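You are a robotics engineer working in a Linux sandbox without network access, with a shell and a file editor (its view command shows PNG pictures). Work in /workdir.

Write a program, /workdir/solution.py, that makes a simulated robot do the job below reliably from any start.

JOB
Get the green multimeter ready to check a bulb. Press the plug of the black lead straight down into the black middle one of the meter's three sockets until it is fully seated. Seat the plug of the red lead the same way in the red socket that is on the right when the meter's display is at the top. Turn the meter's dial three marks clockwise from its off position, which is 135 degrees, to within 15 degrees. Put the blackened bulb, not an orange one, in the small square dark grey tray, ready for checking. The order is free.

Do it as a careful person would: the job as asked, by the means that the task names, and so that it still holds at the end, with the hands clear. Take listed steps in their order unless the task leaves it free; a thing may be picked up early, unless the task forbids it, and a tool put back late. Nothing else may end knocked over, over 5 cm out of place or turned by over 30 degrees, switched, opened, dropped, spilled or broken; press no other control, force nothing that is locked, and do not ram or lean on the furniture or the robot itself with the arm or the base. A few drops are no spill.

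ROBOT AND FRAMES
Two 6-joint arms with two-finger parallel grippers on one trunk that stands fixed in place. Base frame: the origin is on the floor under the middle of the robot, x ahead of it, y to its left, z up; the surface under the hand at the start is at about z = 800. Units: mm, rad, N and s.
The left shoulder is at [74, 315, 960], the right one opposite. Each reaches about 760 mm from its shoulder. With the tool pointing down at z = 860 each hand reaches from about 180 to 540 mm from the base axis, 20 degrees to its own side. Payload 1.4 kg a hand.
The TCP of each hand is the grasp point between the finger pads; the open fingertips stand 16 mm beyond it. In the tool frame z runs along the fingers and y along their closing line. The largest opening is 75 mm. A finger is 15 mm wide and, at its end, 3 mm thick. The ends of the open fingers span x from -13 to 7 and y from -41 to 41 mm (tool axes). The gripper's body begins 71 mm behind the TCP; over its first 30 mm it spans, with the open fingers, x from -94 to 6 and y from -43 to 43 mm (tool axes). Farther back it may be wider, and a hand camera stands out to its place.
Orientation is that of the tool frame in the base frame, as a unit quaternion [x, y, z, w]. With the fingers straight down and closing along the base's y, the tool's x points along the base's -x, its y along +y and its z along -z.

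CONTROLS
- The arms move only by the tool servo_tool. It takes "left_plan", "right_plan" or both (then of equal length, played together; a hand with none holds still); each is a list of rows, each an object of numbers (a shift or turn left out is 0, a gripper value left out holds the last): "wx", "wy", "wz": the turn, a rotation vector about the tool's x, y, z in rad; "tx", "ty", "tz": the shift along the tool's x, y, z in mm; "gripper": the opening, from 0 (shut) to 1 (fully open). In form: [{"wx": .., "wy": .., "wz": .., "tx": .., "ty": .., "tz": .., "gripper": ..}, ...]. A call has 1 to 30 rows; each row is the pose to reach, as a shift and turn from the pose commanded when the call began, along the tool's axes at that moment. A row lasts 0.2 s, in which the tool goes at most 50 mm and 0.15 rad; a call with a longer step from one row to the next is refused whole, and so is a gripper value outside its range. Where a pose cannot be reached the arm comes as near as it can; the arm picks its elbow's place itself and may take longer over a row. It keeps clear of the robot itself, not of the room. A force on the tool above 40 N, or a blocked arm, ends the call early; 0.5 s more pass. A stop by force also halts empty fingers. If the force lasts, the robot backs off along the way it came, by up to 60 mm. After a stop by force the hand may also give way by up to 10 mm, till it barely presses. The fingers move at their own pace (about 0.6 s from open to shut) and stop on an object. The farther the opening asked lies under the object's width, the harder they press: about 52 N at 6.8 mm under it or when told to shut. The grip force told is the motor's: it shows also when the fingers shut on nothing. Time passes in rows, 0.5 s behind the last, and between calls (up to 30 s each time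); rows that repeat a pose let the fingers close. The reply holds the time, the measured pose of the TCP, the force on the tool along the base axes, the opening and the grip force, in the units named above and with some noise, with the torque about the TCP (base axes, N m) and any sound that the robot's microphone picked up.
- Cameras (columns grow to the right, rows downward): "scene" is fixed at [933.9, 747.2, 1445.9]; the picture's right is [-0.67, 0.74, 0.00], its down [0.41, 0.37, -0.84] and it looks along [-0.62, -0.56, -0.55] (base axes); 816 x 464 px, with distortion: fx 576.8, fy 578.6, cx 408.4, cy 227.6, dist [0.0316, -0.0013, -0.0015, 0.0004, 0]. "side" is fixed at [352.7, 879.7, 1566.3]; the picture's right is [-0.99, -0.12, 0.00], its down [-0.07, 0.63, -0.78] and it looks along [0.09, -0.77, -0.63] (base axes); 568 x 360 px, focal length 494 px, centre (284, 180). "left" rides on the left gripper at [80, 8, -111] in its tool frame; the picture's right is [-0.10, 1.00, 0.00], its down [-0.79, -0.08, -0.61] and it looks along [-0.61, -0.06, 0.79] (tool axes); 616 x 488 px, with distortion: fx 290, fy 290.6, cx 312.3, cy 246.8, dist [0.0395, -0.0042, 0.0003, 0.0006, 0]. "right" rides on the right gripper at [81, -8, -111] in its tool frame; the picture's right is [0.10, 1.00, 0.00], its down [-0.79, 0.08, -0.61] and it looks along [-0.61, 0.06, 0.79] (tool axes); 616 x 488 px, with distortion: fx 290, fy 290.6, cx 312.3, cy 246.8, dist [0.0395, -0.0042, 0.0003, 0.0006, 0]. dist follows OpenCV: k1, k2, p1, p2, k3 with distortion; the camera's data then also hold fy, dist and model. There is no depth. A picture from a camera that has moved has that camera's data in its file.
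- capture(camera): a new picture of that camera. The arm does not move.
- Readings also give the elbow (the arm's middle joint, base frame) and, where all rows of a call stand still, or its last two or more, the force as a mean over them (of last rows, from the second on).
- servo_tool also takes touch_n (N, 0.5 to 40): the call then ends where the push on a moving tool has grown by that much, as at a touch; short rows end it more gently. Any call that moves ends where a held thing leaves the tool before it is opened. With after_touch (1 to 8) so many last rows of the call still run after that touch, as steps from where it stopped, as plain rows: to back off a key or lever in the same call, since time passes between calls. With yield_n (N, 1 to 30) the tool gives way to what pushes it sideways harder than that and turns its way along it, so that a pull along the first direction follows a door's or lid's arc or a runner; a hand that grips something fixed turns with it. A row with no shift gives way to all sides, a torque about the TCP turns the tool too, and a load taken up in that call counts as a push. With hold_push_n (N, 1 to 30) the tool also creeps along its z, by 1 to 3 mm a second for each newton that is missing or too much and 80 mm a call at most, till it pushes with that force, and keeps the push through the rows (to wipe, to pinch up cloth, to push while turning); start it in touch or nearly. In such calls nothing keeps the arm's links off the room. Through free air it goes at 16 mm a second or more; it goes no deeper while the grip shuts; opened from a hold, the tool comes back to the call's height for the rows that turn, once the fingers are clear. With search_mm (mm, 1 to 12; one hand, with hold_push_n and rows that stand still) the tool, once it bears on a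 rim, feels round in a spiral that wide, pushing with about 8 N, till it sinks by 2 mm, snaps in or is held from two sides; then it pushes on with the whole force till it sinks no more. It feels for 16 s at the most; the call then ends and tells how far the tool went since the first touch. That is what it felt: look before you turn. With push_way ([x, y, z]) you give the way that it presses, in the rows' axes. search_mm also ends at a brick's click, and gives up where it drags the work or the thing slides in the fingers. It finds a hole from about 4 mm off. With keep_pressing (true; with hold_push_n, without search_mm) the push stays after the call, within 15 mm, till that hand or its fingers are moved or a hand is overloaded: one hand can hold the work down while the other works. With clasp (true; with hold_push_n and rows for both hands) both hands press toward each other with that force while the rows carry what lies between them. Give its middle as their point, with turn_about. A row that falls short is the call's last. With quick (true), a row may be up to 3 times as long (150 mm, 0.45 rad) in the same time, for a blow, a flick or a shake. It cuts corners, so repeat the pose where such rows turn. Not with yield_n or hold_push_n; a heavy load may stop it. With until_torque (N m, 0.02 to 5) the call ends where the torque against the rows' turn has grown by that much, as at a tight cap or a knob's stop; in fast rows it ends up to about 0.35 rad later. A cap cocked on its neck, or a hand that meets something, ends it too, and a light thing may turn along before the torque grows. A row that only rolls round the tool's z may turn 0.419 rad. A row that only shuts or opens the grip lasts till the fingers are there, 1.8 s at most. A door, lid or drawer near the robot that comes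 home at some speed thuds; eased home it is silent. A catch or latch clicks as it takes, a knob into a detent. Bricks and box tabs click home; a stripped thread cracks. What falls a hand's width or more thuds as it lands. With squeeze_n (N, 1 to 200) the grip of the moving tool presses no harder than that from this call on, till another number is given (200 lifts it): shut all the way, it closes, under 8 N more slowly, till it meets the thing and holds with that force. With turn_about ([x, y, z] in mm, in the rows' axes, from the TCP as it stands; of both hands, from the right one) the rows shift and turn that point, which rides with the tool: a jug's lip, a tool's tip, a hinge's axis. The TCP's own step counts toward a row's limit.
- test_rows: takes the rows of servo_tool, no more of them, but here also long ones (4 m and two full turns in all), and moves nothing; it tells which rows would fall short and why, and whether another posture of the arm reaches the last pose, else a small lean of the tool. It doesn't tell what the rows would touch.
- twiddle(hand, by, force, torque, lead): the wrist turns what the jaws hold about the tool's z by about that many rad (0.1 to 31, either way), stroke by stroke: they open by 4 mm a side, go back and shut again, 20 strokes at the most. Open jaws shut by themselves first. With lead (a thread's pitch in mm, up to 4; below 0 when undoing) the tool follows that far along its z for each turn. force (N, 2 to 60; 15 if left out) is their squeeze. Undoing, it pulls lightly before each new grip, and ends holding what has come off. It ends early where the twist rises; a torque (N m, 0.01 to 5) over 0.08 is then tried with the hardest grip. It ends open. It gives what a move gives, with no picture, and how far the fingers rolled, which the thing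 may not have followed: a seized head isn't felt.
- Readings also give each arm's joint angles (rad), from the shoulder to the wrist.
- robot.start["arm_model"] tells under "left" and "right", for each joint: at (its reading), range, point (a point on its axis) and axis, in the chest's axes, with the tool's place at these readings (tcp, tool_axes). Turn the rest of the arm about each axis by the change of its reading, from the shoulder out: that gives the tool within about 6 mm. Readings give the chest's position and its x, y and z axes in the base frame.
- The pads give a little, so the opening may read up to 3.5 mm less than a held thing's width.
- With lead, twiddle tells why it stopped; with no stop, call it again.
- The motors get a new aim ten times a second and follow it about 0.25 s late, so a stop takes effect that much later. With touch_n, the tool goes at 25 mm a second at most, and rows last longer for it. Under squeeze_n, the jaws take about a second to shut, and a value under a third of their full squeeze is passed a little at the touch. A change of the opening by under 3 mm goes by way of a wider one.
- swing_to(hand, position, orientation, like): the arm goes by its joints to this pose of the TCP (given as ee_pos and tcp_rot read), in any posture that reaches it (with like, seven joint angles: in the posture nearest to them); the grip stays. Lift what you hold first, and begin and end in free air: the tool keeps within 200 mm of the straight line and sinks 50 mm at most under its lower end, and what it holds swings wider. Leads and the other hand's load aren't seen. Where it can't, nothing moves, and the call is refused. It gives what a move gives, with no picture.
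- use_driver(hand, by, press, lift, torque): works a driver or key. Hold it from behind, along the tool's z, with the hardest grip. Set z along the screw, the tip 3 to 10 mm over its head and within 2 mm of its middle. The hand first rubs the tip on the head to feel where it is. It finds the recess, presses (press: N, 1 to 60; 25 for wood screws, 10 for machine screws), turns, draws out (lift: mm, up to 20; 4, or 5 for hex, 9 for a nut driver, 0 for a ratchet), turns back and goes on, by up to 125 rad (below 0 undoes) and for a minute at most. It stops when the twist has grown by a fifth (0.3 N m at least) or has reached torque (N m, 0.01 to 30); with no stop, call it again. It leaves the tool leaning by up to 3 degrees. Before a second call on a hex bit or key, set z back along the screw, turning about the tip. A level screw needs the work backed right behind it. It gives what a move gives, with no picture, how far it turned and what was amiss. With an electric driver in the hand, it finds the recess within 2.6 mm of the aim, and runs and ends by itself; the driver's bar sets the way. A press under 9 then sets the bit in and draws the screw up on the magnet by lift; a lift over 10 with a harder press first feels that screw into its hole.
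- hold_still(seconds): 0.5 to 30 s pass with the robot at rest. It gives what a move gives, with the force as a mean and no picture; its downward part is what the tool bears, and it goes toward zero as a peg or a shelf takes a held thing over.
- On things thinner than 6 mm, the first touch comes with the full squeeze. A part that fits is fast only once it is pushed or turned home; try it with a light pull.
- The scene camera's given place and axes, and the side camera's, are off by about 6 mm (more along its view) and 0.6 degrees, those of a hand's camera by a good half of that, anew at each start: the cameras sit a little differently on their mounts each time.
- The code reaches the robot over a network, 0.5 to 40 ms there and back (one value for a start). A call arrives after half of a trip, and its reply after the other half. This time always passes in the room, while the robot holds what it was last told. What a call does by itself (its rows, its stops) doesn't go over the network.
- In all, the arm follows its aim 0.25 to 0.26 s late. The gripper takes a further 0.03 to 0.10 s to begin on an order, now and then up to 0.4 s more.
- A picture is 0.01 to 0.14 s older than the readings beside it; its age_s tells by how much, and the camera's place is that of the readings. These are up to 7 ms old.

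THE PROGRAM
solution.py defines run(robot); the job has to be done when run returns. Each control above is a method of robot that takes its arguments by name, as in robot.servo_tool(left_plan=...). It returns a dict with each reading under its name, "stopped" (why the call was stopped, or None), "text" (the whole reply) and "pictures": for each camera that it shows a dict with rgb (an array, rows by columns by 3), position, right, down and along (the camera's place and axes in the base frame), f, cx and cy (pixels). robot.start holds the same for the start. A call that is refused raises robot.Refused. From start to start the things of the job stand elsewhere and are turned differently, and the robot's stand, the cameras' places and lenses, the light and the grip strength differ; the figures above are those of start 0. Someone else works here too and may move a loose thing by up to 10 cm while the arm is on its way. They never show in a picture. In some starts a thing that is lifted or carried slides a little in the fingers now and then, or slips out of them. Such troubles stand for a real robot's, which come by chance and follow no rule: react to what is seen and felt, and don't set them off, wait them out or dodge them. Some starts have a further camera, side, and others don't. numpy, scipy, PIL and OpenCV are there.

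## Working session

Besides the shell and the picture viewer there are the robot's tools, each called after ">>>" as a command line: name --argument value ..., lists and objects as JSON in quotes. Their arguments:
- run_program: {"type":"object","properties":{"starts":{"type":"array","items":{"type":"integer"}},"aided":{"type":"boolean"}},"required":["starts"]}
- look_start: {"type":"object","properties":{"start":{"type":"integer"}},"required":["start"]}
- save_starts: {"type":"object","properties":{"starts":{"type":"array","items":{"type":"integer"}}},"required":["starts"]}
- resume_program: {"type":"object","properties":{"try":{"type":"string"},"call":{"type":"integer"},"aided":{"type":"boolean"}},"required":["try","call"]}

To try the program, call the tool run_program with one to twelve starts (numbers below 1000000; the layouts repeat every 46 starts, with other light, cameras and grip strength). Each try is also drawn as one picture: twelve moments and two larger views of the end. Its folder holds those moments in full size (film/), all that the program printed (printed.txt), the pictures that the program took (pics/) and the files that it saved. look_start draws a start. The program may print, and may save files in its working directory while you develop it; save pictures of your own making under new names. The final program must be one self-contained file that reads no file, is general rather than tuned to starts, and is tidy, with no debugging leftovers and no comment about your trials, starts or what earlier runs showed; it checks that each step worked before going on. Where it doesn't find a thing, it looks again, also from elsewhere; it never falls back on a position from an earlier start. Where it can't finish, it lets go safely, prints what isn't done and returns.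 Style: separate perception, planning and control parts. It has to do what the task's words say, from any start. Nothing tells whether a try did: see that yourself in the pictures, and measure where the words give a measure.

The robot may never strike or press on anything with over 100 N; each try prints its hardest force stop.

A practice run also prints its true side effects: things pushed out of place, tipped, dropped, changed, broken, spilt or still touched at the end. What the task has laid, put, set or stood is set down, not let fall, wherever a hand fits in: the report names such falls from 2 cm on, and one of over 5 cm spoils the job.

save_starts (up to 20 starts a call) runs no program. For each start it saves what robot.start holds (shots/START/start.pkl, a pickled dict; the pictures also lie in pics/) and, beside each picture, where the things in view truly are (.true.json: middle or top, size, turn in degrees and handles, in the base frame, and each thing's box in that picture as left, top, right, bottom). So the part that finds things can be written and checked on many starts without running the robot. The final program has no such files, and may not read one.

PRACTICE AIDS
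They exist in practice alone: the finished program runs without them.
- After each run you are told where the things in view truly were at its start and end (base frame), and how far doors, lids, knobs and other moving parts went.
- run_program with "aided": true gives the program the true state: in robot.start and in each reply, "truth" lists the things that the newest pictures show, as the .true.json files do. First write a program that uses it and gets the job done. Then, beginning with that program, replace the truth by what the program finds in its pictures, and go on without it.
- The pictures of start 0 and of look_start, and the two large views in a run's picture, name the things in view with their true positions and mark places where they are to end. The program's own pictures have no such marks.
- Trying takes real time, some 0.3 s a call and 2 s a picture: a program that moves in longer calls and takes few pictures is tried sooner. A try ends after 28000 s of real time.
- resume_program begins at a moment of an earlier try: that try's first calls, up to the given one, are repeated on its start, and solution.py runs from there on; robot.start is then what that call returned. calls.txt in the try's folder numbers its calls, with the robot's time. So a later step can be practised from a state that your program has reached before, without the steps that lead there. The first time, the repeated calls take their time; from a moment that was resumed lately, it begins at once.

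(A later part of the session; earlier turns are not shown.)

```bash
cd /workdir/dev; cat src/g_job.py; cat src/d_calibration.py
```

```text
# ======================================================================================
# The job
# ======================================================================================

class Job:
    # Places that a hand's camera is aimed at, one after another, to search the bench.
    SURVEY = {"left": [(480, 260), (620, 300), (400, 130), (600, 130), (450, 420)],
              "right": [(540, -140), (400, -230), (600, -280), (380, -50), (620, -20)]}

    def __init__(self, robot):
        self.calibration = Calibration()
        readings = dict(robot.start)
        self.arms = {hand: Arm(robot, hand, self.calibration, readings) for hand in SIDE}
        self.eyes = Eyes(robot, self.arms, self.calibration)
        self.planner = Planner(self.calibration)
        self.seen = {}  # the things' poses as last seen
        self.seated = self.eyes.seated.values()
        self.held = {}  # what each hand holds
        self.drawn = np.zeros(3)  # how far the robot has moved the meter
        self.mounted = set()

    @property
    def meter(self):
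        return self.calibration.meter()

    # --- Looking ---------------------------------------------------------------------

    def park(self, hand):
        arm = self.arms[hand]
        if norm(arm.pose[:3, 3] - park_pose(hand)[:3, 3]) > 30:
            arm.rise(TRAVEL_Z + 25)
            arm.travel(park_pose(hand), opening=OPEN)

    def clear_hands(self):
        for hand in SIDE:
            self.park(hand)

    def look_at(self, hand, target, swing=0.0, distance=210.0):
        """Clear the bench of the other arm and aim this hand's camera at a point."""
        self.park(OTHER[hand])
        self.arms[hand].travel(self.planner.viewpoint(hand, target, swing, distance))
        if hand not in self.mounted and self.arms[hand].opening > 70 and self.eyes.learn_mount(hand):
            self.mounted.add(hand)
        return self.eyes.look(hand)

    def survey(self, hand):
        """Views of the bench: the fixed cameras' first, then the hand's from several places."""
        yield from self.eyes.overviews()
        for x, y in self.SURVEY[hand]:
            yield self.look_at(hand, np.array([x, y, BENCH_Z]), distance=270)[0]

    def sight_meter(self, hand, swing=0.0):
        """A close view of the meter; it is searched for if it is not where it was."""
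        if any(self.calibration.trusted.values()):
            view, seen = self.look_at(hand, place(self.meter, DIAL), swing, 190)
            if seen is not None:
                return view
        for overview in self.survey(hand):
            pose, score = spot_meter(overview)
            if score > 0.25:
                self.calibration.doubt_meter(12, pose)
                view, seen = self.look_at(hand, place(self.meter, DIAL), swing)
                if seen is not None:
                    return view
        raise Setback("the meter was not found")

    def locate(self, hand, name, spot, swings=(0,)):
        """A thing's pose and the close views that show it; spot rates what some views show.

        The longer the search takes, the poorer a likeness will do."""
        def ranked(views):
            return sorted(spot(views), key=lambda candidate: -candidate[0])

        def leads():
            if name in self.seen:
                yield self.seen[name]
            for view in self.survey(hand):
                yield from (pose for merit, pose in ranked([view])[:2] if merit > 0.55)

        visited, best = [], (0, None, None)
        for lead in leads():
            while all(norm(lead[:2, 3] - point[:2]) > 45 for point in visited):
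                visited.append(np.r_[lead[:2, 3], BENCH_Z + 15])
                views = [self.look_at(hand, visited[-1], swing)[0] for swing in swings]
                for merit, lead in ranked(views)[:1]:
                    if merit > best[0] and norm(lead[:2, 3] - visited[-1][:2]) <= 45:
                        best = merit, lead, views
            if best[0] > max(0.7, 0.87 - 0.03 * len(visited)):
                break
        if best[0] < 0.65:
            raise Setback(f"the {name} was not found")
        self.seen[name] = best[1]
        return best[1:]

    # --- The dial --------------------------------------------------------------------

    def dial_angle(self, hand):
        for swing in (0, 0.6, -0.6):
            angle = read_dial(self.sight_meter(hand, swing), self.meter)
            if angle is not None:
                return angle
        raise Setback("the dial's pointer was not seen")

    def set_dial(self):
        hand = "left"
        for stroke in range(8):
            angle = self.dial_angle(hand)
            if abs(angle - DIAL_GOAL) < 7 * DEG:
                return
            if stroke == 0:
                self.draw_meter_near()
            angles = np.linspace(angle, DIAL_GOAL, max(2, round(abs(DIAL_GOAL - angle) / DIAL_MARK * 3) + 1))
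            hand = self.stroke_dial([self.meter] * len(angles), angles, -3 * UP, hand)
        raise Setback("the dial does not stay at its mark")

    def slide_meter(self, way):
        """Slide the meter by its dial until it lies this way from where it was found."""
        hand, angle = "left", self.dial_angle("left")
        for _ in range(5):
            before, rest = self.meter, way - self.drawn
            if norm(rest) < 15:
                return
            meters = [frame(step) @ before for step in np.linspace(0, rest, 2 + int(norm(rest) / 10))]
            hand = self.stroke_dial(meters, [angle] * len(meters), 2 * UP + unit(rest), hand)
            angle = self.dial_angle(hand)
            self.drawn += (self.meter - before)[:3, 3]
        raise Setback("the meter does not slide")

    def draw_meter_near(self):
        shift = self.planner.meter_shift(self.seen.get("tray"))
        if shift.any():
            self.slide_meter(self.drawn + shift)

    def return_meter(self):
        if norm(self.drawn) > 25:
            self.slide_meter(np.zeros(3))

    def stroke_dial(self, meters, angles, force, looking):
        """Take the dial's bar through these places of the meter and angles; gives the hand used."""
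        hand, opening, poses = self.planner.dial_stroke(meters, angles, self.seated)
        arm, poses, slide = self.arms[hand], inv(self.meter) @ poses, inv(self.meter) @ meters[len(poses) - 1]
        if hand != looking:
            self.sight_meter(hand)
        before = self.meter
        arm.travel(self.meter @ poses[0], opening=opening)
        for height, tolerance in ((14, 3), (0.5, 1.5)):
            if self.eyes.look(hand)[1] is None or norm((self.meter - before)[:3, 3]) > 10:
                break
            arm.settle(raised(self.meter @ poses[0], height), tolerance)
        else:
            if abs(arm.grip(30) - (opening - 20)) < 5:
                poses = self.meter @ poses @ inv(self.meter @ poses[0]) @ arm.pose
                aims = [arm.aim] + [arm.bearing_on(pose, 12 * UP, force) for pose in poses]
                arm.play([aim for pair in zip(aims, aims[1:]) for aim in np.linspace(*pair, 4)[1:]])
                arm.press(frame(arm.pose[:3, 3], poses[-1, :3, :3]), 12 * UP, 0)
                self.calibration.move_meter(slide[:3, 3])
            arm.open(opening)
        arm.rise()
        arm.open()
        return hand

    # --- Holding things ----------------------------------------------------------------

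    def holds(self, arm):
        return arm.hand in self.held and arm.opening > 0.6 * self.held[arm.hand].width

    def check_hold(self, arm):
        if not self.holds(arm):
            raise Setback(f"the {self.held[arm.hand].name} slipped out of the fingers")

    def carry(self, arm, goal, straight=False):
        went = arm.move(goal, 10 if straight else 15, straight)
        self.seen[self.held[arm.hand].name] = arm.pose @ self.held[arm.hand].pose
        self.check_hold(arm)
        if not went and norm((arm.pose - goal)[:3, 3]) > 25:
            raise Setback(f"the {arm.hand} hand was held up")

    def release(self, arm):
        self.held.pop(arm.hand, None)
        if arm.opening < 30:
            arm.open(max(19, arm.opening + 9))
        arm.rise()
        arm.open()

    def let_go(self):
        """Put back what a hand still holds where it took it, and clear both hands."""
        for arm in self.arms.values():
            if self.holds(arm):
                held = self.held[arm.hand]
                goal, self.seen[held.name] = held.home @ inv(held.pose), held.home
                with suppress(Setback):
                    arm.travel(goal, 15)
                    arm.settle(raised(goal, 6), 3)
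                    arm.press(raised(goal, -2), held.point, 1)
            self.release(arm)

    # --- The plugs -------------------------------------------------------------------

    def find_plug(self, colour):
        """A loose plug's pose, close views of it and boxes round what is in the way."""
        plug, views = self.locate("left", colour + " plug",
                                  partial(spot_plug, colour, self.meter), (-0.6, 0.6))
        others = [] if self.seated else spot_plug(OTHER[colour], self.meter, views)
        others = [pose for merit, pose in others if merit > 0.85]
        return plug, views, meter_boxes(self.meter, self.seated) + (others and plug_boxes(others[0]))

    def close_in(self, colour, plug, hold, opening):
        """Bring the open fingers round a plug, looking on the way; gives its pose as last seen."""
        arm, spread = self.arms["left"], doubt(3, (0.03, 0.03, 0.08))
        arm.travel(plug @ hold, opening=opening)
        for least, height in ((0.5, 25), (0.4, 0), (0.25, None)):
            fit, merit = follow_plug(self.eyes.look("left")[0], colour, plug, spread + doubt(1.5, 0.02))
            if merit < least:
                raise Setback(f"the {colour} plug is no longer where it was")
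            plug, spread = fit.pose, fit.spread
            if height is not None or norm((plug @ hold - arm.pose)[:3, 3]) > 2.5:
                arm.settle(raised(plug @ hold, height or 0), 3 if height else 1.5)
        return plug

    def stand_up(self, colour, plug, boxes):
        """Take a fallen plug by its tail, roll it upright and leave it standing on its pin."""
        arm, name = self.arms["left"], colour + " plug"
        take, hold, stand = self.planner.righting(plug, boxes)
        note("righting", deg6(plug).round(), deg6(stand).round(), arm.calibration.joints("left", plug @ take), arm.calibration.joints("left", stand @ hold))
        plug = self.close_in(colour, plug, inv(plug) @ raised(plug @ take, 4), 24)
        arm.press(raised(arm.pose, -5), 15 * UP, 0.5, wobble=1.5)
        if not 3.5 < arm.grip(30) < 10:
            raise Setback(f"the fingers missed the fallen {name}")
        held = self.held["left"] = Held(name, plug @ take @ inv(hold), arm)
        goal = stand @ inv(held.pose)
        self.carry(arm, raised(arm.pose, 50), True)
        self.carry(arm, raised(goal, (arm.pose - goal)[2, 3]), True)
        arm.settle(raised(goal, 6), 3)
        arm.settle(raised(goal, -1), tries=1)
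        arm.open(19)
        arm.move(arm.pose @ frame(-30 * UP), 6, True)
        self.release(arm)

    def take_plug(self, colour):
        """Grip a plug by its barrel, having first stood it up if it lies badly."""
        arm = self.arms["left"]
        for _ in range(4):
            plug, views, boxes = self.find_plug(colour)
            cost, hold, trail = self.planner.plug_grasp(
                colour, plug, tail_heading(views, colour, plug), self.seated, boxes)
            if cost < np.inf:
                plug = self.close_in(colour, plug, hold, 36)
                if not 7.8 < arm.grip(200) < 10:
                    raise Setback(f"the fingers missed the {colour} plug")
                self.held["left"] = HeldPlug(colour, plug, arm, trail)
                return self.held["left"]
            self.stand_up(colour, plug, boxes)
        raise Setback(f"no way to take the {colour} plug to its socket")

    def over_seat(self, held, seat, height):
        """The tool's pose with the pin's tip this high over the mouth of its socket."""
        return raised(self.meter @ seat, SEATED_DEPTH + height) @ inv(held.pose)

    def pin_place(self, held, seat):
        """Where the pin's tip is, from the mouth of its socket; the loaded arm reads too low."""
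        arm = self.arms["left"]
        meter = self.eyes.look("left", learn=False)[1]
        meter = inv(raised(arm.pose, 1)) @ self.meter if meter is None else meter
        return place(inv(meter @ seat), held.point) - SEATED_DEPTH * UP

    def as_expected(self, held):
        """Look whether the meter and the plug in the fingers are where they were."""
        arm, before = self.arms["left"], self.meter
        self.check_hold(arm)
        view, seen = self.eyes.look("left")
        slid = held.has_slid(view, arm.pose)
        if seen is None:
            self.sight_meter("left")
        note("expected", seen is not None, not slid) if slid or seen is None else 0
        return seen is not None and not slid and norm((self.meter - before)[:3, 3]) < 10

    def bring_plug(self, held):
        """Carry the plug over its socket; gives its seat on the meter."""
        arm = self.arms["left"]
        for _ in range(5):
            self.carry(arm, raised(arm.pose, max(0, CARRY_Z - place(arm.pose, held.point)[2])), True)
            seat = cheapest(self.planner.seating(held.colour, inv(held.pose), held.trail, self.seated),
                            f"the {held.colour} socket is out of reach")
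            self.carry(arm, self.over_seat(held, seat, 30))
            if self.as_expected(held):
                arm.settle(self.over_seat(held, seat, 12), 3)
                if self.as_expected(held):
                    return seat
        raise Setback(f"the {held.name} could not be brought over its socket")

    def insert(self, held, seat):
        """Set the pin down where the hole most likely is until it sinks in, and push it home."""
        arm = self.arms["left"]
        search = HoleSearch(place(inv(held.pose), self.eyes.mounts["left"][:3, 3]) - PLUG_HEAD)
        for _ in range(18):
            arm.settle(self.over_seat(held, seat, search.face + 6), 1.5)
            if not self.as_expected(held):
                break
            arm.land(held.point, place(self.meter @ seat, search.aim() + SEATED_DEPTH * UP))
            note("landed", search.aims[-1], place(inv(self.meter @ seat) @ arm.pose, held.point) - SEATED_DEPTH * UP)
            arm.press(raised(arm.pose, -3), held.point, 5, wobble=3)
            tip = self.pin_place(held, seat)
            note("pressed", tip)
            self.check_hold(arm)
            if search.sunk(tip) and self.push_home(held, seat @ frame(tip * [0.8, 0.8, 0]), search.face):
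                return True
            search.tips.append(tip)
            arm.press(arm.pose, held.point, 0)
            arm.move(raised(arm.pose, search.face + 6 - tip[2]), 3, True)
        return False

    def push_home(self, held, seat, face):
        """Press ever harder until the plug snaps in; gives whether it is seated."""
        arm, goal = self.arms["left"], self.over_seat(held, seat, -SEATED_DEPTH - 1)
        snapped = False
        for force in (12, 15, 18, 22, 26, 30):
            arm.press(goal, held.point, force, wobble=2 * (force > 12))
            snapped_before, snapped = snapped, snapped or arm.heard("snap")
            depth = face - self.pin_place(held, seat)[2]
            note("pushed", force, snapped, depth, norm((tcp_pose("left", arm.aim) - tcp_pose("left", arm.joints))[:3, 3]))
            if snapped_before or not snapped and depth < 4.5:
                break
        arm.press(arm.pose, held.point, 1)
        return self.holds(arm) and depth > (8 if snapped else 11.5)

    def seat_plug(self, colour):
        self.sight_meter("left")
        self.draw_meter_near()
        held = self.take_plug(colour)
        for _ in range(3):
            seat = self.bring_plug(held)
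            if self.insert(held, seat):
                self.eyes.seated[colour] = seat
                return self.release(self.arms["left"])
        raise Setback(f"the {colour} plug did not go into its socket")

    # --- The bulb --------------------------------------------------------------------

    def take_bulb(self, tray):
        arm, name = self.arms["right"], "blackened bulb"

        def spot(views):
            return spot_bulb(self.meter, views)

        bulb, views = self.locate("right", name, spot)
        hold = self.planner.bulb_grasp(bulb, tray, views[0])
        bulb = level(bulb, bulb[2, 3])
        arm.travel(bulb @ hold, opening=39)
        for height in (45, 22):
            arm.settle(raised(bulb @ hold, height), 3)
            near = [(-merit, pose) for merit, pose in spot([self.eyes.look("right")[0]])
                    if merit > 0.3 and norm((pose - bulb)[:3, 3]) < 15]
            bulb[:2, 3] = cheapest(near, f"the {name} is no longer where it was")[:2, 3]
        arm.settle(bulb @ hold, 2)
        if not 21 < arm.grip(15) < 27:
            raise Setback(f"the fingers missed the {name}")
        self.held["right"] = Held(name, bulb, arm)
        return self.held["right"]

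    def lay_bulb(self, held, tray):
        """Carry the bulb low over the bench and set it down in the tray."""
        arm = self.arms["right"]
        for _ in range(3):
            goal = cheapest(self.planner.bulb_placings(inv(held.pose), tray), "the tray is out of reach")
            way = between(arm.pose[:3, 3], goal[:3, 3], 10)
            over = raised(goal, 40 if gaps(way, meter_boxes(self.meter)).min() > 45 else 70)
            self.carry(arm, raised(arm.pose, max(0, (over - arm.pose)[2, 3])), True)
            self.carry(arm, over)
            if tray_shows(self.eyes.look("right")[0], tray):
                arm.settle(raised(goal, 6), 3)
                self.check_hold(arm)
                arm.press(raised(goal, -2), held.point, 2)
                return self.release(arm)
            tray, _ = self.locate("right", "tray", spot_tray)
        raise Setback("the tray is not where it was")

    def tray_bulb(self):
        if not self.calibration.trusted["right"]:
            self.sight_meter("right")
        for _ in range(3):
            tray, views = self.locate("right", "tray", spot_tray)
            if bulb_in(views[0], tray):
                return
            self.lay_bulb(self.take_bulb(tray), tray)
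        raise Setback("the bulb does not show in the tray")


def run(robot):
    job = Job(robot)
    bulb = "the blackened bulb is not in the tray", job.tray_bulb
    dial = "the dial is not set", job.set_dial
    plugs = [(f"the {colour} plug is not seated", partial(job.seat_plug, colour))
             for colour in ("red", "black")]
    meter = "the meter is not back in its place", job.return_meter
    hands = "the hands are not clear", job.clear_hands
    undone = {}
    for lack, step in (hands, bulb, dial, *plugs, meter, dial, bulb, hands):
        for _ in range(4):
            try:
                note("STEP", lack)
                step()
                undone.pop(lack, None)
                break
            except (Setback, robot.Refused) as setback:
                undone[lack] = setback
                with suppress(robot.Refused):
                    job.let_go()
    for lack, setback in undone.items():
        print(f"Not done: {lack} ({setback}).")


# --- Where the hands really are ----------------------------------------------------------

class Calibration:
    """Kalman filter over each arm's errors and the meter's place, fed by sightings of the meter.

    An arm's errors are six joint offsets and a shift; they wander a little as it moves."""

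    ARM = {"left": slice(0, 9), "right": slice(9, 18)}
    METER = slice(18, 21)
    ARM_DOUBT = np.array([0.015, 0.015, 0.02, 0.04, 0.04, 0.06, 1.0, 1.0, 1.0])
    ARM_WANDER = np.array([0.001, 0.0015, 0.002, 0.005, 0.005, 0.005, 0.4, 0.4, 0.4])

    def __init__(self):
        self.state = np.zeros(21)
        self.spread = np.diag(np.r_[self.ARM_DOUBT, self.ARM_DOUBT, 0, 0, 0]**2)
        self.trusted = dict.fromkeys(SIDE, False)

    def tool(self, hand, joints, state=None):
        """The true pose of the TCP at these joint readings."""
        errors = (self.state if state is None else state)[self.ARM[hand]]
        return frame(errors[6:]) @ tcp_pose(hand, joints + errors[:6])

    def joints(self, hand, pose):
        """The joint readings at which the TCP truly has this pose."""
        errors = self.state[self.ARM[hand]]
        return joints_for(hand, frame(-errors[6:]) @ pose) - errors[:6]

    def meter(self, state=None):
        x, y, yaw = (self.state if state is None else state)[self.METER]
        return frame((x, y, BENCH_Z + METER_HEIGHT)) @ turn("z", yaw)

    def doubt_meter(self, shift, pose=None):
        """The meter may have moved by about this much; pose is where it now seems to be."""
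        self.spread[self.METER, self.METER] += np.diag(np.square([shift, shift, shift / 150]))
        if pose is not None:
            self.state[self.METER] = *pose[:2, 3], bearing(pose[:, 0])
            self.trusted = dict.fromkeys(SIDE, False)

    def move_meter(self, shift):
        """The robot has slid the meter by about this much, along the meter's own axes."""
        if norm(shift) > 1:
            self.doubt_meter(15, self.meter() @ frame(shift))

    def observe(self, hand, joints, meter_in_tool, noise):
        def miss(state):
            return unscrew(inv(self.meter(state)) @ self.tool(hand, joints, state) @ meter_in_tool)

        self.spread[self.ARM[hand], self.ARM[hand]] += np.diag(self.ARM_WANDER**2)
        noise = noise + np.diag(np.square([0.1] * 3 + [0.001] * 3))
        state = self.state
        for _ in range(3):
            slopes = np.array([miss(state + step) - miss(state)
                               for step in np.eye(21) * 1e-5]).T / 1e-5
            surprise = slopes @ (state - self.state) - miss(state)
            if surprise @ inv(slopes @ self.spread @ slopes.T + noise) @ surprise > 60:
                self.doubt_meter(15)
            gain = self.spread @ slopes.T @ inv(slopes @ self.spread @ slopes.T + noise)
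            state = self.state + gain @ surprise
        self.state = state
        self.spread = self.spread - gain @ slopes @ self.spread
        self.spread = (self.spread + self.spread.T) / 2
        self.trusted[hand] = True


class Eyes:
    """Takes pictures, blanks the robot out of them and keeps the calibration up to date."""

    def __init__(self, robot, arms, calibration):
        self.robot, self.arms, self.calibration = robot, arms, calibration
        self.fixed = [name for name in ("scene", "side") if name in robot.start["pictures"]]
        self.mounts = {hand: camera_mount(hand) for hand in SIDE}
        self.seated = {}  # the poses on the meter of the plugs that are in their sockets

    def picture(self, camera):
        return self.robot.capture(camera=camera)["pictures"][camera]

    def blank_robot(self, view, camera):
        for hand, arm in self.arms.items():
            for part in hand_parts(hand, arm.opening):
                view.hide(place(arm.pose, part), 1 if hand == camera else 6)
            chain = [pose[:3, 3] for pose in arm_chain(hand, arm.joints)[:4]]
            for link in zip(chain, chain[1:]) if hand != camera else ():
                view.hide(np.vstack([box_corners(end - 42, end + 42) for end in link]))
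        return view

    def overviews(self):
        for camera in self.fixed:
            yield self.blank_robot(View(self.picture(camera)), camera)

    def learn_mount(self, hand):
        """Find how the camera sits on its open hand; gives whether the fingers showed well."""
        self.mounts[hand], share = fit_mount(hand, self.picture(hand))
        return share > 0.75

    def look(self, hand, learn=True):
        """A view from a hand, and the meter's pose relative to that hand if it shows."""
        arm, calibration = self.arms[hand], self.calibration
        view = self.blank_robot(View(self.picture(hand), arm.pose @ self.mounts[hand]), hand)
        for plug in self.seated.values():
            view.hide(place(calibration.meter() @ plug, box_corners((-5, -5, 14), (5, 5, 32))))
        leeway = (5, 0.03) if calibration.trusted[hand] else (14, 0.08)
        fit = fit_meter(view, calibration.meter(), *leeway)
        if fit is None:
            return view, None
        meter_in_tool = inv(arm.pose) @ fit.pose
        if learn:
            calibration.observe(hand, arm.joints, meter_in_tool, fit.spread)
            view.pose = arm.pose @ self.mounts[hand]
        return view, meter_in_tool
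```

```bash
cd /workdir/dev; cat src/a_geometry.py src/c_things.py
```

```text
"""Get a multimeter ready: seat both leads, set the dial, put the blackened bulb in the tray.

Lengths are in mm and angles in rad; a pose is a 4 x 4 matrix, in the base frame unless
said otherwise. The parts: geometry, perception, planning, control, the job.
"""
from collections import namedtuple
from contextlib import suppress
from functools import cache, cached_property, partial
from itertools import combinations, permutations, product, takewhile

import cv2
import numpy as np
from numpy.linalg import inv, norm
from scipy.spatial.transform import Rotation


class Setback(Exception):
    """A step did not work out."""


# ======================================================================================
# Geometry: poses, the arm, the shapes of the things
# ======================================================================================

DEG = np.pi / 180
UP = np.array([0.0, 0.0, 1.0])
BENCH_Z = 800.0
WORK_AREA = np.array([[270.0, -430.0], [780.0, 520.0]])  # the part of the bench in reach


def frame(position=(0, 0, 0), axes=np.eye(3)):
    pose = np.eye(4)
    pose[:3, :3], pose[:3, 3] = axes, position
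    return pose


def screw(vector):
    """Pose(s) from shift and rotation vector(s), six numbers each."""
    vector = np.asarray(vector, float)
    pose = np.zeros(vector.shape[:-1] + (4, 4))
    pose[..., :3, :3] = Rotation.from_rotvec(vector[..., 3:]).as_matrix()
    pose[..., :3, 3], pose[..., 3, 3] = vector[..., :3], 1
    return pose


def unscrew(pose):
    return np.r_[pose[:3, 3], Rotation.from_matrix(pose[:3, :3]).as_rotvec()]


def turn(axis, angle):
    """Pose of a turn about the x, y or z axis."""
    i, j = {"x": (1, 2), "y": (2, 0), "z": (0, 1)}[axis]
    pose = np.eye(4)
    pose[i, i] = pose[j, j] = np.cos(angle)
    pose[j, i] = np.sin(angle)
    pose[i, j] = -pose[j, i]
    return pose


def raised(pose, height):
    return frame((0, 0, height)) @ pose


def place(pose, points):
    """Points given in the frame of one or many poses, in the outer frame."""
    points = np.asarray(points, float) @ np.swapaxes(pose[..., :3, :3], -1, -2)
    return points + (pose[..., None, :3, 3] if pose.ndim > 2 else pose[:3, 3])


def unit(vectors):
    return vectors / (norm(vectors, axis=-1, keepdims=True) + 1e-12)


def wrap(angle):
    return (angle + np.pi) % (2 * np.pi) - np.pi


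def bearing(vector):
    return np.arctan2(vector[1], vector[0])


def level(pose, height):
    """The upright pose at this height with the same place and heading."""
    return frame((*pose[:2, 3], height)) @ turn("z", bearing(pose[:, 0]))


def ramp(value, low, high):
    return np.clip((value - low) / (high - low), 0, 1)


def ring(count):
    """Unit vectors round the z axis."""
    angles = (np.arange(count) + 0.5) * 2 * np.pi / count
    return np.c_[np.cos(angles), np.sin(angles), np.zeros(count)]


def between(start, end, count):
    """Evenly spread points inside a segment."""
    share = (np.arange(count)[:, None] + 0.5) / count
    return (1 - share) * np.asarray(start, float) + share * np.asarray(end, float)


# The arm. Joints: swivel, shoulder, elbow, wrist pitch, wrist yaw, roll.
SIDE = {"left": 1, "right": -1}
OTHER = {"left": "right", "right": "left", "red": "black", "black": "red"}
SHOULDER_OUT, UPPER_ARM, FOREARM, FOREARM_BEND, WRIST = 20.0, 264.0, 252.2, 0.2402, 74.0
WRIST_TO_TCP = np.array([44.0, 0.0, 166.2])
JOINT_LOW = np.array([-2.5, -1.53, 0.40, -1.53, -1.53, -2.05])
JOINT_HIGH = np.array([2.5, 2.05, 3.05, 1.53, 1.53, 2.05])
OPEN = 75.0


def arm_root(hand):
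    return np.array([60.0, 300.0 * SIDE[hand], 960.0])


def arm_chain(hand, joints):
    """Poses of the shoulder, the elbow, the two wrist joints and the TCP."""
    shoulder = frame(arm_root(hand)) @ turn("z", joints[0]) @ frame((SHOULDER_OUT, 0, 0))
    elbow = shoulder @ turn("y", joints[1]) @ frame((0, 0, UPPER_ARM))
    pitch = elbow @ turn("y", joints[2] - FOREARM_BEND) @ frame((0, 0, FOREARM))
    yaw = pitch @ turn("y", joints[3] + FOREARM_BEND) @ frame((0, 0, WRIST))
    tcp = yaw @ turn("x", joints[4]) @ turn("z", joints[5]) @ frame(WRIST_TO_TCP)
    return shoulder, elbow, pitch, yaw, tcp


def tcp_pose(hand, joints):
    return arm_chain(hand, joints)[-1]


def jacobian(hand, joints, point):
    """How a point of the tool moves with each joint."""
    points = [place(tcp_pose(hand, joints + step), point) for step in np.eye(7, 6) * 1e-6]
    return (np.array(points[:6]) - points[6]).T / 1e-6


def joints_for(hand, pose):
    """Joint angles for a TCP pose; beyond the arm's reach the elbow comes out straight."""
    wrist = pose[:3, 3] - pose[:3, :3] @ WRIST_TO_TCP - arm_root(hand)
    swivel = bearing(wrist)
    axes = turn("z", -swivel) @ pose
    slope = np.arctan2(axes[0, 2], axes[2, 2]) % (2 * np.pi)
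    out = norm(wrist[:2]) - SHOULDER_OUT - WRIST * np.sin(slope)
    up = wrist[2] - WRIST * np.cos(slope)
    cosine = (out**2 + up**2 - UPPER_ARM**2 - FOREARM**2) / (2 * UPPER_ARM * FOREARM)
    bend = np.arccos(np.clip(cosine, -1, 1))
    shoulder = np.arctan2(out, up) - np.arctan2(
        FOREARM * np.sin(bend), UPPER_ARM + FOREARM * np.cos(bend))
    elbow = bend + FOREARM_BEND
    return np.array([swivel, shoulder, elbow, slope - shoulder - elbow,
                     -np.arcsin(np.clip(axes[1, 2], -1, 1)), np.arctan2(axes[1, 0], axes[1, 1])])


def tool_pose(position, heading, lean):
    """Fingers down and closing across the heading, their tips swung toward it by the lean."""
    return frame(position) @ turn("z", heading) @ turn("y", np.pi - lean)


def heading_of(tool):
    return bearing(tool[:, 1]) - np.pi / 2


def camera_mount(hand):
    """Nominal pose of a hand's camera (x right, y down, z along) in the tool frame."""
    side = SIDE[hand]
    right = unit(np.array([-0.0975 * side, 0.9952, 0.0]))
    along = unit(np.array([-0.6091, -0.0597 * side, 0.7908]))
    return frame((80.3, 7.8 * side, -111.3), np.c_[right, np.cross(along, right), along])


def box_corners(low, high):
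    return np.array(list(product(*zip(low, high))), float)


FINGER = np.array([[7, 0, 15], [7, 2.5, 16], [-5, 0, 16], [-5, 3, 16], [-18, 0, 1], [-18, 5, 1],
                   [7, 0, -13], [7, 7.5, -13], [-27, 0, -13], [-27, 7.5, -13]], float)
FINGER_ROOT = np.vstack([FINGER[6:], box_corners((-68, 0, -66), (7, 29, -62))])


def hand_parts(hand, opening):
    """Corners of the convex parts of a hand, in the tool frame: the two fingers come first."""
    parts = [(part + [0, opening / 2, 0]) * [1, side, 1]
             for part in (FINGER, FINGER_ROOT) for side in (-1, 1)]
    return parts + [box_corners((-94, -45, -101), (7, 45, -60)),
                    box_corners((-80, -36, -200), (-8, 36, -101)),
                    place(camera_mount(hand), box_corners((-14, -14, -16), (14, 14, 2)))]


# The meter: origin in the middle of its face, y toward the display, z up.
METER_HEIGHT = 38.0
METER_HALF = np.array([50.0, 99.0])
SOCKETS = {"spare": np.array([-22.0, -78.0, 1.0]), "black": np.array([0.0, -78.0, 1.0]),
           "red": np.array([22.0, -78.0, 1.0])}
BUTTONS = [np.array([x, 26.5, 3.0]) for x in (-25.5, -8.5, 8.5, 25.5)]
DIAL = np.array([0.0, -16.9, 0.0])
DIAL_MARK = 45 * DEG
DIAL_GOAL = 3 * DIAL_MARK

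# A plug: origin at the tip of its pin, z up its barrel, x along the tail that takes the lead.
PIN_LENGTH, PLUG_HEIGHT, TAIL_HEIGHT, TAIL_LENGTH = 14.0, 32.0, 28.0, 21.7
PIN_RADIUS, BARREL_RADIUS, TAIL_RADII, CHAMFER = 1.8, 4.85, (4.0, 2.5), 0.2
SEATED_DEPTH = 13.8  # of the pin's tip under the meter's face

# The bulb: origin in the middle of its globe, x toward its cap. The tray: origin in its middle.
GLOBE_RADIUS, BULB_MIDDLE = 12.5, np.array([10.5, 0.0, 0.0])
TRAY_HALF, TRAY_HEIGHT, TRAY_FLOOR = 55.0, 20.0, 3.0


# --- Flat things: the meter and the tray -------------------------------------------------

def mark_score(view, marks, poses, blur):
    """For each pose, the weighted share of a thing's marks that show their colour."""
    total = 0
    for colour, weight, points in marks:
        total = total + weight * sample(view.blurred(colour, blur),
                                        view.pixels(place(poses, points))).mean(1)
    return total


def scan_bench(view, marks, height, yaws, pitch=3.0):
    """The level pose at this height where the marks agree best with the view."""
    low, high = WORK_AREA + [[-110], [110]]
    x, y = np.meshgrid(np.arange(low[0], high[0], pitch), np.arange(low[1], high[1], pitch))
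    inside = in_work_area(np.dstack([x, y]))
    pixels = view.pixels(np.dstack([x, y, np.full_like(x, height)]))
    plans = [cv2.GaussianBlur(sample(view.blurred(colour, 0.5), pixels), (0, 0), 1.0)
             for colour, _, _ in marks]
    half, best = int(115 / pitch), (-np.inf, None)
    for yaw in yaws:
        total = inside - 1.0
        for plan, (_, weight, points) in zip(plans, marks):
            cells = np.rint(place(turn("z", yaw), points) / pitch).astype(int) + half
            stamp = np.zeros((2 * half + 1,) * 2, np.float32)
            np.add.at(stamp, (cells[:, 1], cells[:, 0]), weight / len(points))
            total = total + cv2.filter2D(plan, -1, stamp, borderType=cv2.BORDER_CONSTANT)
        at = np.unravel_index(total.argmax(), total.shape)
        if total[at] > best[0]:
            best = total[at], frame((x[at], y[at], height)) @ turn("z", yaw)
    return best[1]


def match_marks(view, marks, guess, shift, tilt):
    """Search near a guess for the pose where the marks agree best; gives it and its score."""
    scale = np.repeat([shift, tilt], 3)
    widest = shift * view.focal[0] / max(view.depth(guess[:3, 3]), 150)

    def score(trials, stage):
        blur = round(max(0.5, 0.4 * widest * 0.62**stage), 1)
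        return (mark_score(view, marks, guess @ screw(trials * scale), blur)
                - 0.003 * (trials**2).sum(1))

    best, value = maximise(score, np.random.default_rng(0).normal(size=(1200, 6)) * 0.8, 8, 400)
    return guess @ screw(best * scale), value


METER_MARKS = [
    ("red", 0.25, np.array([b + [x, y, 0] for b in BUTTONS for x in (-4, 4) for y in (-3, 3)])),
    ("red", 0.20, np.vstack([SOCKETS[name] + 4 * ring(6) for name in ("spare", "red")])),
    ("blue", 0.10, DIAL + 23 * ring(16)),
    ("green", 0.25, np.vstack([between((s * 47, 80, 0), (s * 38, -85, 0), 12) for s in (-1, 1)]
                              + [between((28, y, 0), (-28, y, 0), 5) for y in (-96, 96)])),
    ("grey", 0.20, np.vstack([between((s * 39, 80, 0), (s * 30, -68, 0), 10) for s in (-1, 1)]
                             + [between((25, y, 0), (-25, y, 0), 4) for y in (-89, 16, 38, 87)]))]


def meter_outline(eye):
    """The edges of the meter's face; a raised part shows its foot on the side of the eye."""
    pieces = []

    def add(points, outward, near, far, shade):
        facing = ((eye - points) * outward).sum(1) > 0
        points = np.c_[points[:, :2], np.where(facing, near, far)]
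        over = points + (eye - points) * np.linspace(0, 10 / eye[2], 6)[:, None, None]
        shown = norm((over - DIAL)[..., :2], axis=2).min(0) > 20  # not behind the dial
        outward = np.broadcast_to(outward, points.shape)[shown]
        pieces.append((points[shown], np.cross(UP, outward), outward, shade))

    def add_box(middle, half, counts, *heights_and_shade):
        for axis, side in product((0, 1), (-1, 1)):
            outward, span = side * np.eye(3)[axis], np.eye(3)[1 - axis] * (half[1 - axis] - 1.5)
            add(middle + half[axis] * outward + between(-span, span, counts[axis]), outward,
                *heights_and_shade)

    for name in ("spare", "red"):
        add(SOCKETS[name] + 5.75 * ring(16), ring(16), -0.3, 0.8, "red")
    for button in BUTTONS:
        add_box(button, (6.65, 4.8), (2, 4), 1.5, 3.0, "red")
    add(DIAL + 24.9 * ring(40), ring(40), 0, 0, "blue")
    add_box(np.array([0, 57.85, 0]), (32.1, 21.05), (7, 10), 0.7, 0.7, "light")
    for start, end, count in (((43.4, 70, 0), (34.3, -76, 0), 24),
                              ((-34.3, -76, 0), (-43.4, 70, 0), 24),
                              ((22, -93.6, 0), (-22, -93.6, 0), 8),
                              ((-30, 92.3, 0), (30, 92.3, 0), 10)):
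        add(between(start, end, count), np.cross(unit(np.subtract(end, start)), UP),
            -0.9, 0.2, "green")
    return outline_of(pieces)


def spot_meter(view):
    """The meter's rough pose from anywhere in the view, and how well it matches."""
    guess = scan_bench(view, METER_MARKS, BENCH_Z + METER_HEIGHT, np.arange(0, 360, 6) * DEG)
    return max((match_marks(view, METER_MARKS, guess @ turn("z", yaw), 8, 0.05)
                for yaw in (0, np.pi)), key=lambda match: match[1])


def fit_meter(view, guess, shift=5.0, tilt=0.03):
    """The meter's exact pose near a guess that may be off by about shift and tilt, or None."""
    rough, _ = match_marks(view, METER_MARKS, guess, shift, tilt)
    fits = [fit_edges(view, start, meter_outline, doubt(shift, tilt),
                      (6, 4, 3, 2, 2), guess) for start in (rough, guess)]
    fit = max(fits, key=lambda fit: fit.matched)
    return fit if fit.matched >= 28 and fit.share >= 0.5 else None


POINTER = np.array([-15.0, 0.0, 13.5])  # middle of the white stroke on the dial when it is off


def read_dial(view, meter):
    """How far the dial is turned clockwise from off, or None if its stroke does not show."""
    angles = np.arange(-15, 196) * DEG
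    poses = meter @ screw(np.c_[np.tile(DIAL, (len(angles), 1)), np.outer(-angles, UP)])
    stroke = POINTER + between((-4, 0, 0), (4, 0, 0), 7)
    on, left, right = (sample(view.shade["blue"], view.pixels(place(poses, stroke + [0, y, 0])))
                       for y in (0, -2.6, 2.6))
    contrast = (on - np.maximum(left, right)).mean(1)
    return angles[contrast.argmax()] if contrast.max() > 3.5 else None


def square(half, count):
    side = between((half, -0.8 * half, 0), (half, 0.8 * half, 0), count)
    return np.vstack([place(turn("z", k * np.pi / 2), side) for k in range(4)])


TRAY_MARKS = [("dull", 0.35, square(48, 8)), ("ground", 0.5, square(68, 10)),
              ("dull", 0.15, np.vstack([square(32, 4), square(12, 2)]))]


def spot_tray(views):
    """The merit and the pose of what is most like the tray."""
    view = views[0]
    guess = scan_bench(view, TRAY_MARKS, BENCH_Z + TRAY_HEIGHT / 2, np.arange(0, 90, 6) * DEG)
    pose, score = match_marks(view, TRAY_MARKS, guess, 3, 0.02)
    yield 1.6 * score - 0.56, level(pose, guess[2, 3])


def tray_shows(view, tray):
    """Whether as much of the tray as is in sight lies where it is expected."""
    pose, score = match_marks(view, TRAY_MARKS, tray, 2, 0.01)
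    return score >= 0.8 * sum(weight * sample(view.clear, view.pixels(place(pose, points))).mean()
                              for _, weight, points in TRAY_MARKS)


# --- Small things: the plugs and the bulb ------------------------------------------------

def silhouette_score(view, colour, poses, balls):
    """For each pose, how well a chain of balls (x, y, z, radius) fills a patch of colour."""
    centres = place(poses, balls[:, :3])
    sight = centres[0, 0] - view.eye
    sideways = unit(np.cross(sight, view.pose[:3, 1]))
    plane = np.array([sideways, unit(np.cross(sight, sideways))])
    spokes = ring(10)[:, :2] @ plane
    gap = 1.2 + 1.3 * norm(sight) / view.focal[0]
    radii = balls[:, 3, None, None]
    inner = centres[:, :, None] + np.maximum(0.6 * radii, radii - gap) * spokes
    outer = centres[:, :, None] + (radii + gap) * spokes
    flat_outer, flat_centres = (points @ plane.T @ [1, 1j] for points in (outer, centres))
    free = np.ones(outer.shape[:3], bool)
    for i, radius in enumerate(balls[:, 3]):
        free &= np.abs(flat_outer - flat_centres[:, i, None, None]) > radius + 0.8 * gap
    image = view.blurred(colour, 0.5)
    around = view.pixels(outer)
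    spill = np.maximum(sample(image, around), 0.6 * (1 - sample(view.clear, around)))
    spill = (spill * free).sum((1, 2)) / free.sum((1, 2))
    return sample(image, view.pixels(inner)).mean((1, 2)) - spill


def thick_spots(view, colour, radius):
    """Pixels along the middle of patches of colour that are about twice the radius wide."""
    patch = cv2.morphologyEx((view.blurred(colour, 0.5) > 0.45).astype(np.uint8),
                             cv2.MORPH_CLOSE, np.ones((3, 3)))
    room = cv2.GaussianBlur(cv2.distanceTransform(patch, cv2.DIST_L2, 5), (0, 0), 0.6)
    rows, columns = np.nonzero((room > cv2.dilate(room, np.ones((5, 5))) - 0.4) & (room > 1.4))
    points = view.on_level(np.c_[columns, rows], BENCH_Z + 15)
    size = room[rows, columns] * view.depth(points) / view.focal[0] / radius
    left = np.nonzero((0.7 < size) & (size < 1.9) & in_work_area(points))[0]
    while len(left):
        best = left[size[left].argmax()]
        left = left[norm(points[left] - points[best], axis=1) > 1.2 * radius]
        yield np.array([columns[best], rows[best]])


def match_resting(view, colour, balls, feet, attitudes, meter):
    """Poses and scores, best first, of a chain of balls resting on the bench or on the meter.

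    Its thickest part is at its origin; feet are the balls that can bear it; attitudes are
    rows of pitch, roll and a handicap for those that are less likely."""
    random = np.random.default_rng(0)

    def poses(pixel, trials):
        result = np.tile(np.eye(4), (len(trials), 1, 1))
        result[:, :3, :3] = Rotation.from_euler("ZYX", trials[:, 2:5]).as_matrix()
        heights = BENCH_Z + (feet[:, 3] - place(result, feet[:, :3])[..., 2]).max(1)[:, None]
        on_top = view.on_level(pixel, heights + METER_HEIGHT)
        on_meter = (np.abs(place(inv(meter), on_top)[:, :2]) < METER_HALF).all(1, keepdims=True)
        result[:, :3, 3] = np.where(on_meter, on_top, view.on_level(pixel, heights))
        result[:, :2, 3] += trials[:, :2]
        return result

    def score(pixel, trials, _=0):
        odd = 0.5 * ((trials[:, None, 3:] - attitudes[:, :2])**2).sum(2) + attitudes[:, 2]
        return silhouette_score(view, colour, poses(pixel, trials), balls) - odd.min(1)

    coarse = np.array([[0, 0, yaw * DEG, *attitude[:2]]
                       for attitude in attitudes for yaw in range(0, 360, 15)])
    seeds = []
    for pixel in thick_spots(view, colour, balls[:, 3].max()):
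        values = score(pixel, coarse).reshape(len(attitudes), -1)
        seeds += [(values[i].max(), pixel, coarse[i * values.shape[1] + values[i].argmax()])
                  for i in np.argsort(-values.max(1))[:5]]
    matches = []
    for _, pixel, seed in sorted(seeds, key=lambda seed: -seed[0])[:60]:
        scatter = random.normal(size=(200, 5)) * [3, 3, 0.2, 0.08, 0.15]
        best, value = maximise(partial(score, pixel), seed + scatter, 4, 100)
        matches.append((poses(pixel, best[None])[0], value))
    return sorted(matches, key=lambda match: -match[1])


PLUG_HEAD = np.array([0.0, 0.0, 25.0])
PLUG_BALLS = np.array([[0, 0, -7.8, 5], [0, 0, -2, 4.8], [0, 0, 3.5, 5], [8, 0, 3, 3.6],
                       [14, 0, 3, 3.2], [19.5, 0, 3, 2.8], [26, 0, 3, 1.6]])  # about the head
PLUG_FEET = np.vstack([PLUG_BALLS[:6], [0, 0, -24, 1]])
PLUG_ATTITUDES = np.array([(0, 0, 0), (0, 180, 0.06)] + [(pitch, 0, 0.04) for pitch in (-80, -35, 25, 50)]
                          + [(pitch, side * roll, 0.04) for side in (-1, 1) for pitch, roll
                             in ((0, 30), (0, 60), (0, 92), (35, 45), (-40, 40))]) * [DEG, DEG, 1]


def rod_outline(eye, start, end, radii, count):
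    """Points, directions along and directions outward of a tapering rod's silhouette."""
    axis = unit(end - start)
    across = unit(np.cross(axis, eye - start))
    lines = [(between(start + s * radii[0] * across, end + s * radii[1] * across, count),
              np.tile(axis, (count, 1)), np.tile(s * across, (count, 1))) for s in (-1, 1)]
    spokes = ring(2 * count)[:, :2] @ [across, np.cross(axis, across)]
    for middle, radius, way in ((start, radii[0], -axis), (end, radii[1], axis)):
        rim = spokes[(spokes @ (eye - middle)) * (way @ (eye - middle)) < 0]
        lines.append((middle + (radius - CHAMFER) * rim, np.cross(axis, rim), rim + way))
    return [np.vstack(column) for column in zip(*lines)]


def plug_outline(colour, with_pin, eye):
    """The silhouette of a plug and the near edge of its lit top, about its head."""
    pin = -PLUG_HEAD, PIN_LENGTH * UP - PLUG_HEAD, (PIN_RADIUS,) * 2
    barrel = pin[1], PLUG_HEIGHT * UP - PLUG_HEAD, (BARREL_RADIUS,) * 2
    root = TAIL_HEIGHT * UP - PLUG_HEAD
    tail = root, root + [TAIL_LENGTH, 0, 0], TAIL_RADII
    toward = unit(eye * [1, 1, 0])
    near = ring(24)[(ring(24) @ toward > 0.5) & (unit(eye)[2] > 0.25)]
    top = barrel[1] + (BARREL_RADIUS - CHAMFER) * near, np.cross(UP, near), near - UP
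    parts = [(rod_outline(eye, *barrel, 12), tail, colour), (top, tail, "light"),
             (rod_outline(eye, *tail, 8), barrel, colour)]
    if with_pin and toward[0] < 0.9:  # else the lead hangs before the pin
        parts.append((rod_outline(eye, *pin, 6), barrel, "black"))
    pieces = []
    for (points, along, outward), (start, end, radii), shade in parts:
        offsets = between(start, end, 6)[None] - points[:, None]
        apart = norm(np.cross(offsets, unit(points - eye)[:, None]), axis=2)
        free = (apart - np.linspace(*radii, 6)).min(1) > 0.8
        pieces.append((points[free], along[free], outward[free], shade))
    return outline_of(pieces)


def fit_plug(view, colour, guess, spread, expected=None):
    """The plug's exact pose near a guess; the spread is that of its head."""
    head = frame(PLUG_HEAD)
    dark_pin = guess[2, 2] > 0.8 and guess[2, 3] < BENCH_Z + 15  # standing, it mirrors the bench
    fit = fit_edges(view, guess @ head, partial(plug_outline, colour, dark_pin), spread,
                    (4, 3, 2, 2), None if expected is None else expected @ head)
    return fit._replace(pose=fit.pose @ inv(head))


def follow_plug(view, colour, expected, spread):
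    """The plug's fit within some millimetres of where it is expected, and its merit."""
    scale = np.linalg.cholesky(spread).T

    def score(trials, _):
        poses = expected @ frame(PLUG_HEAD) @ screw(trials @ scale)
        return silhouette_score(view, colour, poses, PLUG_BALLS) - 0.003 * (trials**2).sum(1)

    best, value = maximise(score, 1.5 * np.random.default_rng(0).normal(size=(400, 6)), 5, 150)
    rough = expected @ frame(PLUG_HEAD) @ screw(best @ scale) @ frame(-PLUG_HEAD)
    fit = max((fit_plug(view, colour, start, spread, expected) for start in (expected, rough)),
              key=lambda fit: fit.matched)
    return fit, (value + fit.share) / 2


def spot_plug(colour, meter, views):
    """Merits and poses of what may be the loose plug of this colour, judged in all the views."""
    for first, *others in permutations(views):
        matches = match_resting(first, colour, PLUG_BALLS, PLUG_FEET, PLUG_ATTITUDES, meter)
        for head, score in matches[:24]:
            fit = fit_plug(first, colour, head @ frame(-PLUG_HEAD), doubt(2, (0.15, 0.12, 0.2)))
            merits = [(score + fit.share) / 2]
            for view in others:
                fit, merit = follow_plug(view, colour, fit.pose, fit.spread + doubt(2.5, 0.02))
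                merits.append(merit)
            yield np.mean(merits), fit.pose


def tail_heading(views, colour, plug):
    """The heading of a standing plug's tail, counted round the way that its lead bends."""
    bends, share = np.linspace(-2.4, 2.4, 49), np.linspace(0, 1, 30)
    flat = TAIL_LENGTH + 2 * np.cumsum(np.exp(1j * np.outer(bends, share)), 1)
    height = np.broadcast_to(TAIL_HEIGHT - 24 * np.sin(1.4 * share)**2, flat.shape)
    paths = place(plug, np.dstack([flat.real, flat.imag, height]))
    bend = bends[sum(sample(view.blurred(colour, 4), view.pixels(paths)).sum(1)
                     for view in views).argmax()]
    return wrap(bearing(plug[:, 0]) + bend) - bend


class Held:
    """A thing between the fingers: where it was taken, its pose in the tool frame, its width."""

    def __init__(self, name, home, arm):
        self.name, self.home, self.pose, self.width = name, home, inv(arm.pose) @ home, arm.opening

    @property
    def point(self):
        return self.pose[:3, 3]


class HeldPlug(Held):
    def __init__(self, colour, home, arm, trail):
        super().__init__(colour + " plug", home, arm)
        self.colour, self.trail = colour, trail
        self.pose = self.squared()

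    def squared(self):
        """Its pose with barrel and tail in the plane of the pads."""
        along, across = unit(self.pose[:3, 2] * [1, 0, 1]), [0, np.sign(self.pose[1, 1]), 0]
        return frame(place(self.pose, PLUG_HEAD) * [1, 0, 1],
                     np.c_[np.cross(across, along), across, along]) @ frame(-PLUG_HEAD)

    def has_slid(self, view, tool):
        """Whether a view shows it clearly elsewhere in the fingers; if so, that pose is taken up."""
        fit, merit = follow_plug(view, self.colour, tool @ self.pose,
                                 doubt((1.2, 0.15, 1.8), (0.008, 0.05, 0.15)))
        ends = [[0, 0, PIN_LENGTH], [0, 0, PLUG_HEIGHT]]
        before, after = (view.pixels(place(pose, ends)) for pose in (tool @ self.pose, fit.pose))
        slid = merit > 0.6 and norm(after - before, axis=1).max() > 3
        if slid:
            self.pose = inv(tool) @ fit.pose
            self.pose = self.squared()
        return slid


BULB_BALLS = np.array([[0, 0, 0, GLOBE_RADIUS], [10, 0, 0, 9], [20, 0, 0, 7.5], [27, 0, 0, 7.5]])
BULB_LYING = np.array([[9 * DEG, 0, 0]])


def spot_bulb(meter, views):
    """Merits and poses of what may be the blackened bulb: a smoky globe with a bright cap."""
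    view, cloud = views[0], np.vstack([ring(8) + [0, 0, z] for z in (-0.5, 0, 0.5)])
    for pose, score in match_resting(view, "drab", BULB_BALLS, BULB_BALLS, BULB_LYING, meter):
        globe, cap = (np.percentile(sample(view.balanced, view.pixels(place(pose, points))), 75, 0)
                      for points in (7 * cloud, 4.5 * cloud + [24, 0, 0]))
        orange = sample(view.colour["orange"], view.pixels(place(pose, BULB_MIDDLE + 22 * ring(24))))
        faults = ramp(globe[0], 100, 130), ramp(cap[2] - globe[2], 45, 10), ramp(orange.sum(), 0, 2)
        yield score - 0.3 * sum(faults), pose


def bulb_in(view, tray):
    """Whether a smoky globe shows against the bluish floor of the tray."""
    grid = np.moveaxis(np.mgrid[-44:45, -44:45, 0:1][..., 0], 0, -1)
    r, _, b = cv2.split(sample(view.balanced, view.pixels(place(tray, grid))))
    warmth = (r - b) / (r + b + 1)
    smoky = (warmth > np.median(warmth) + 0.07) & (r < 95)
    return cv2.blur(smoky.astype(np.float32), (15, 15), borderType=cv2.BORDER_CONSTANT).max() > 0.7
```

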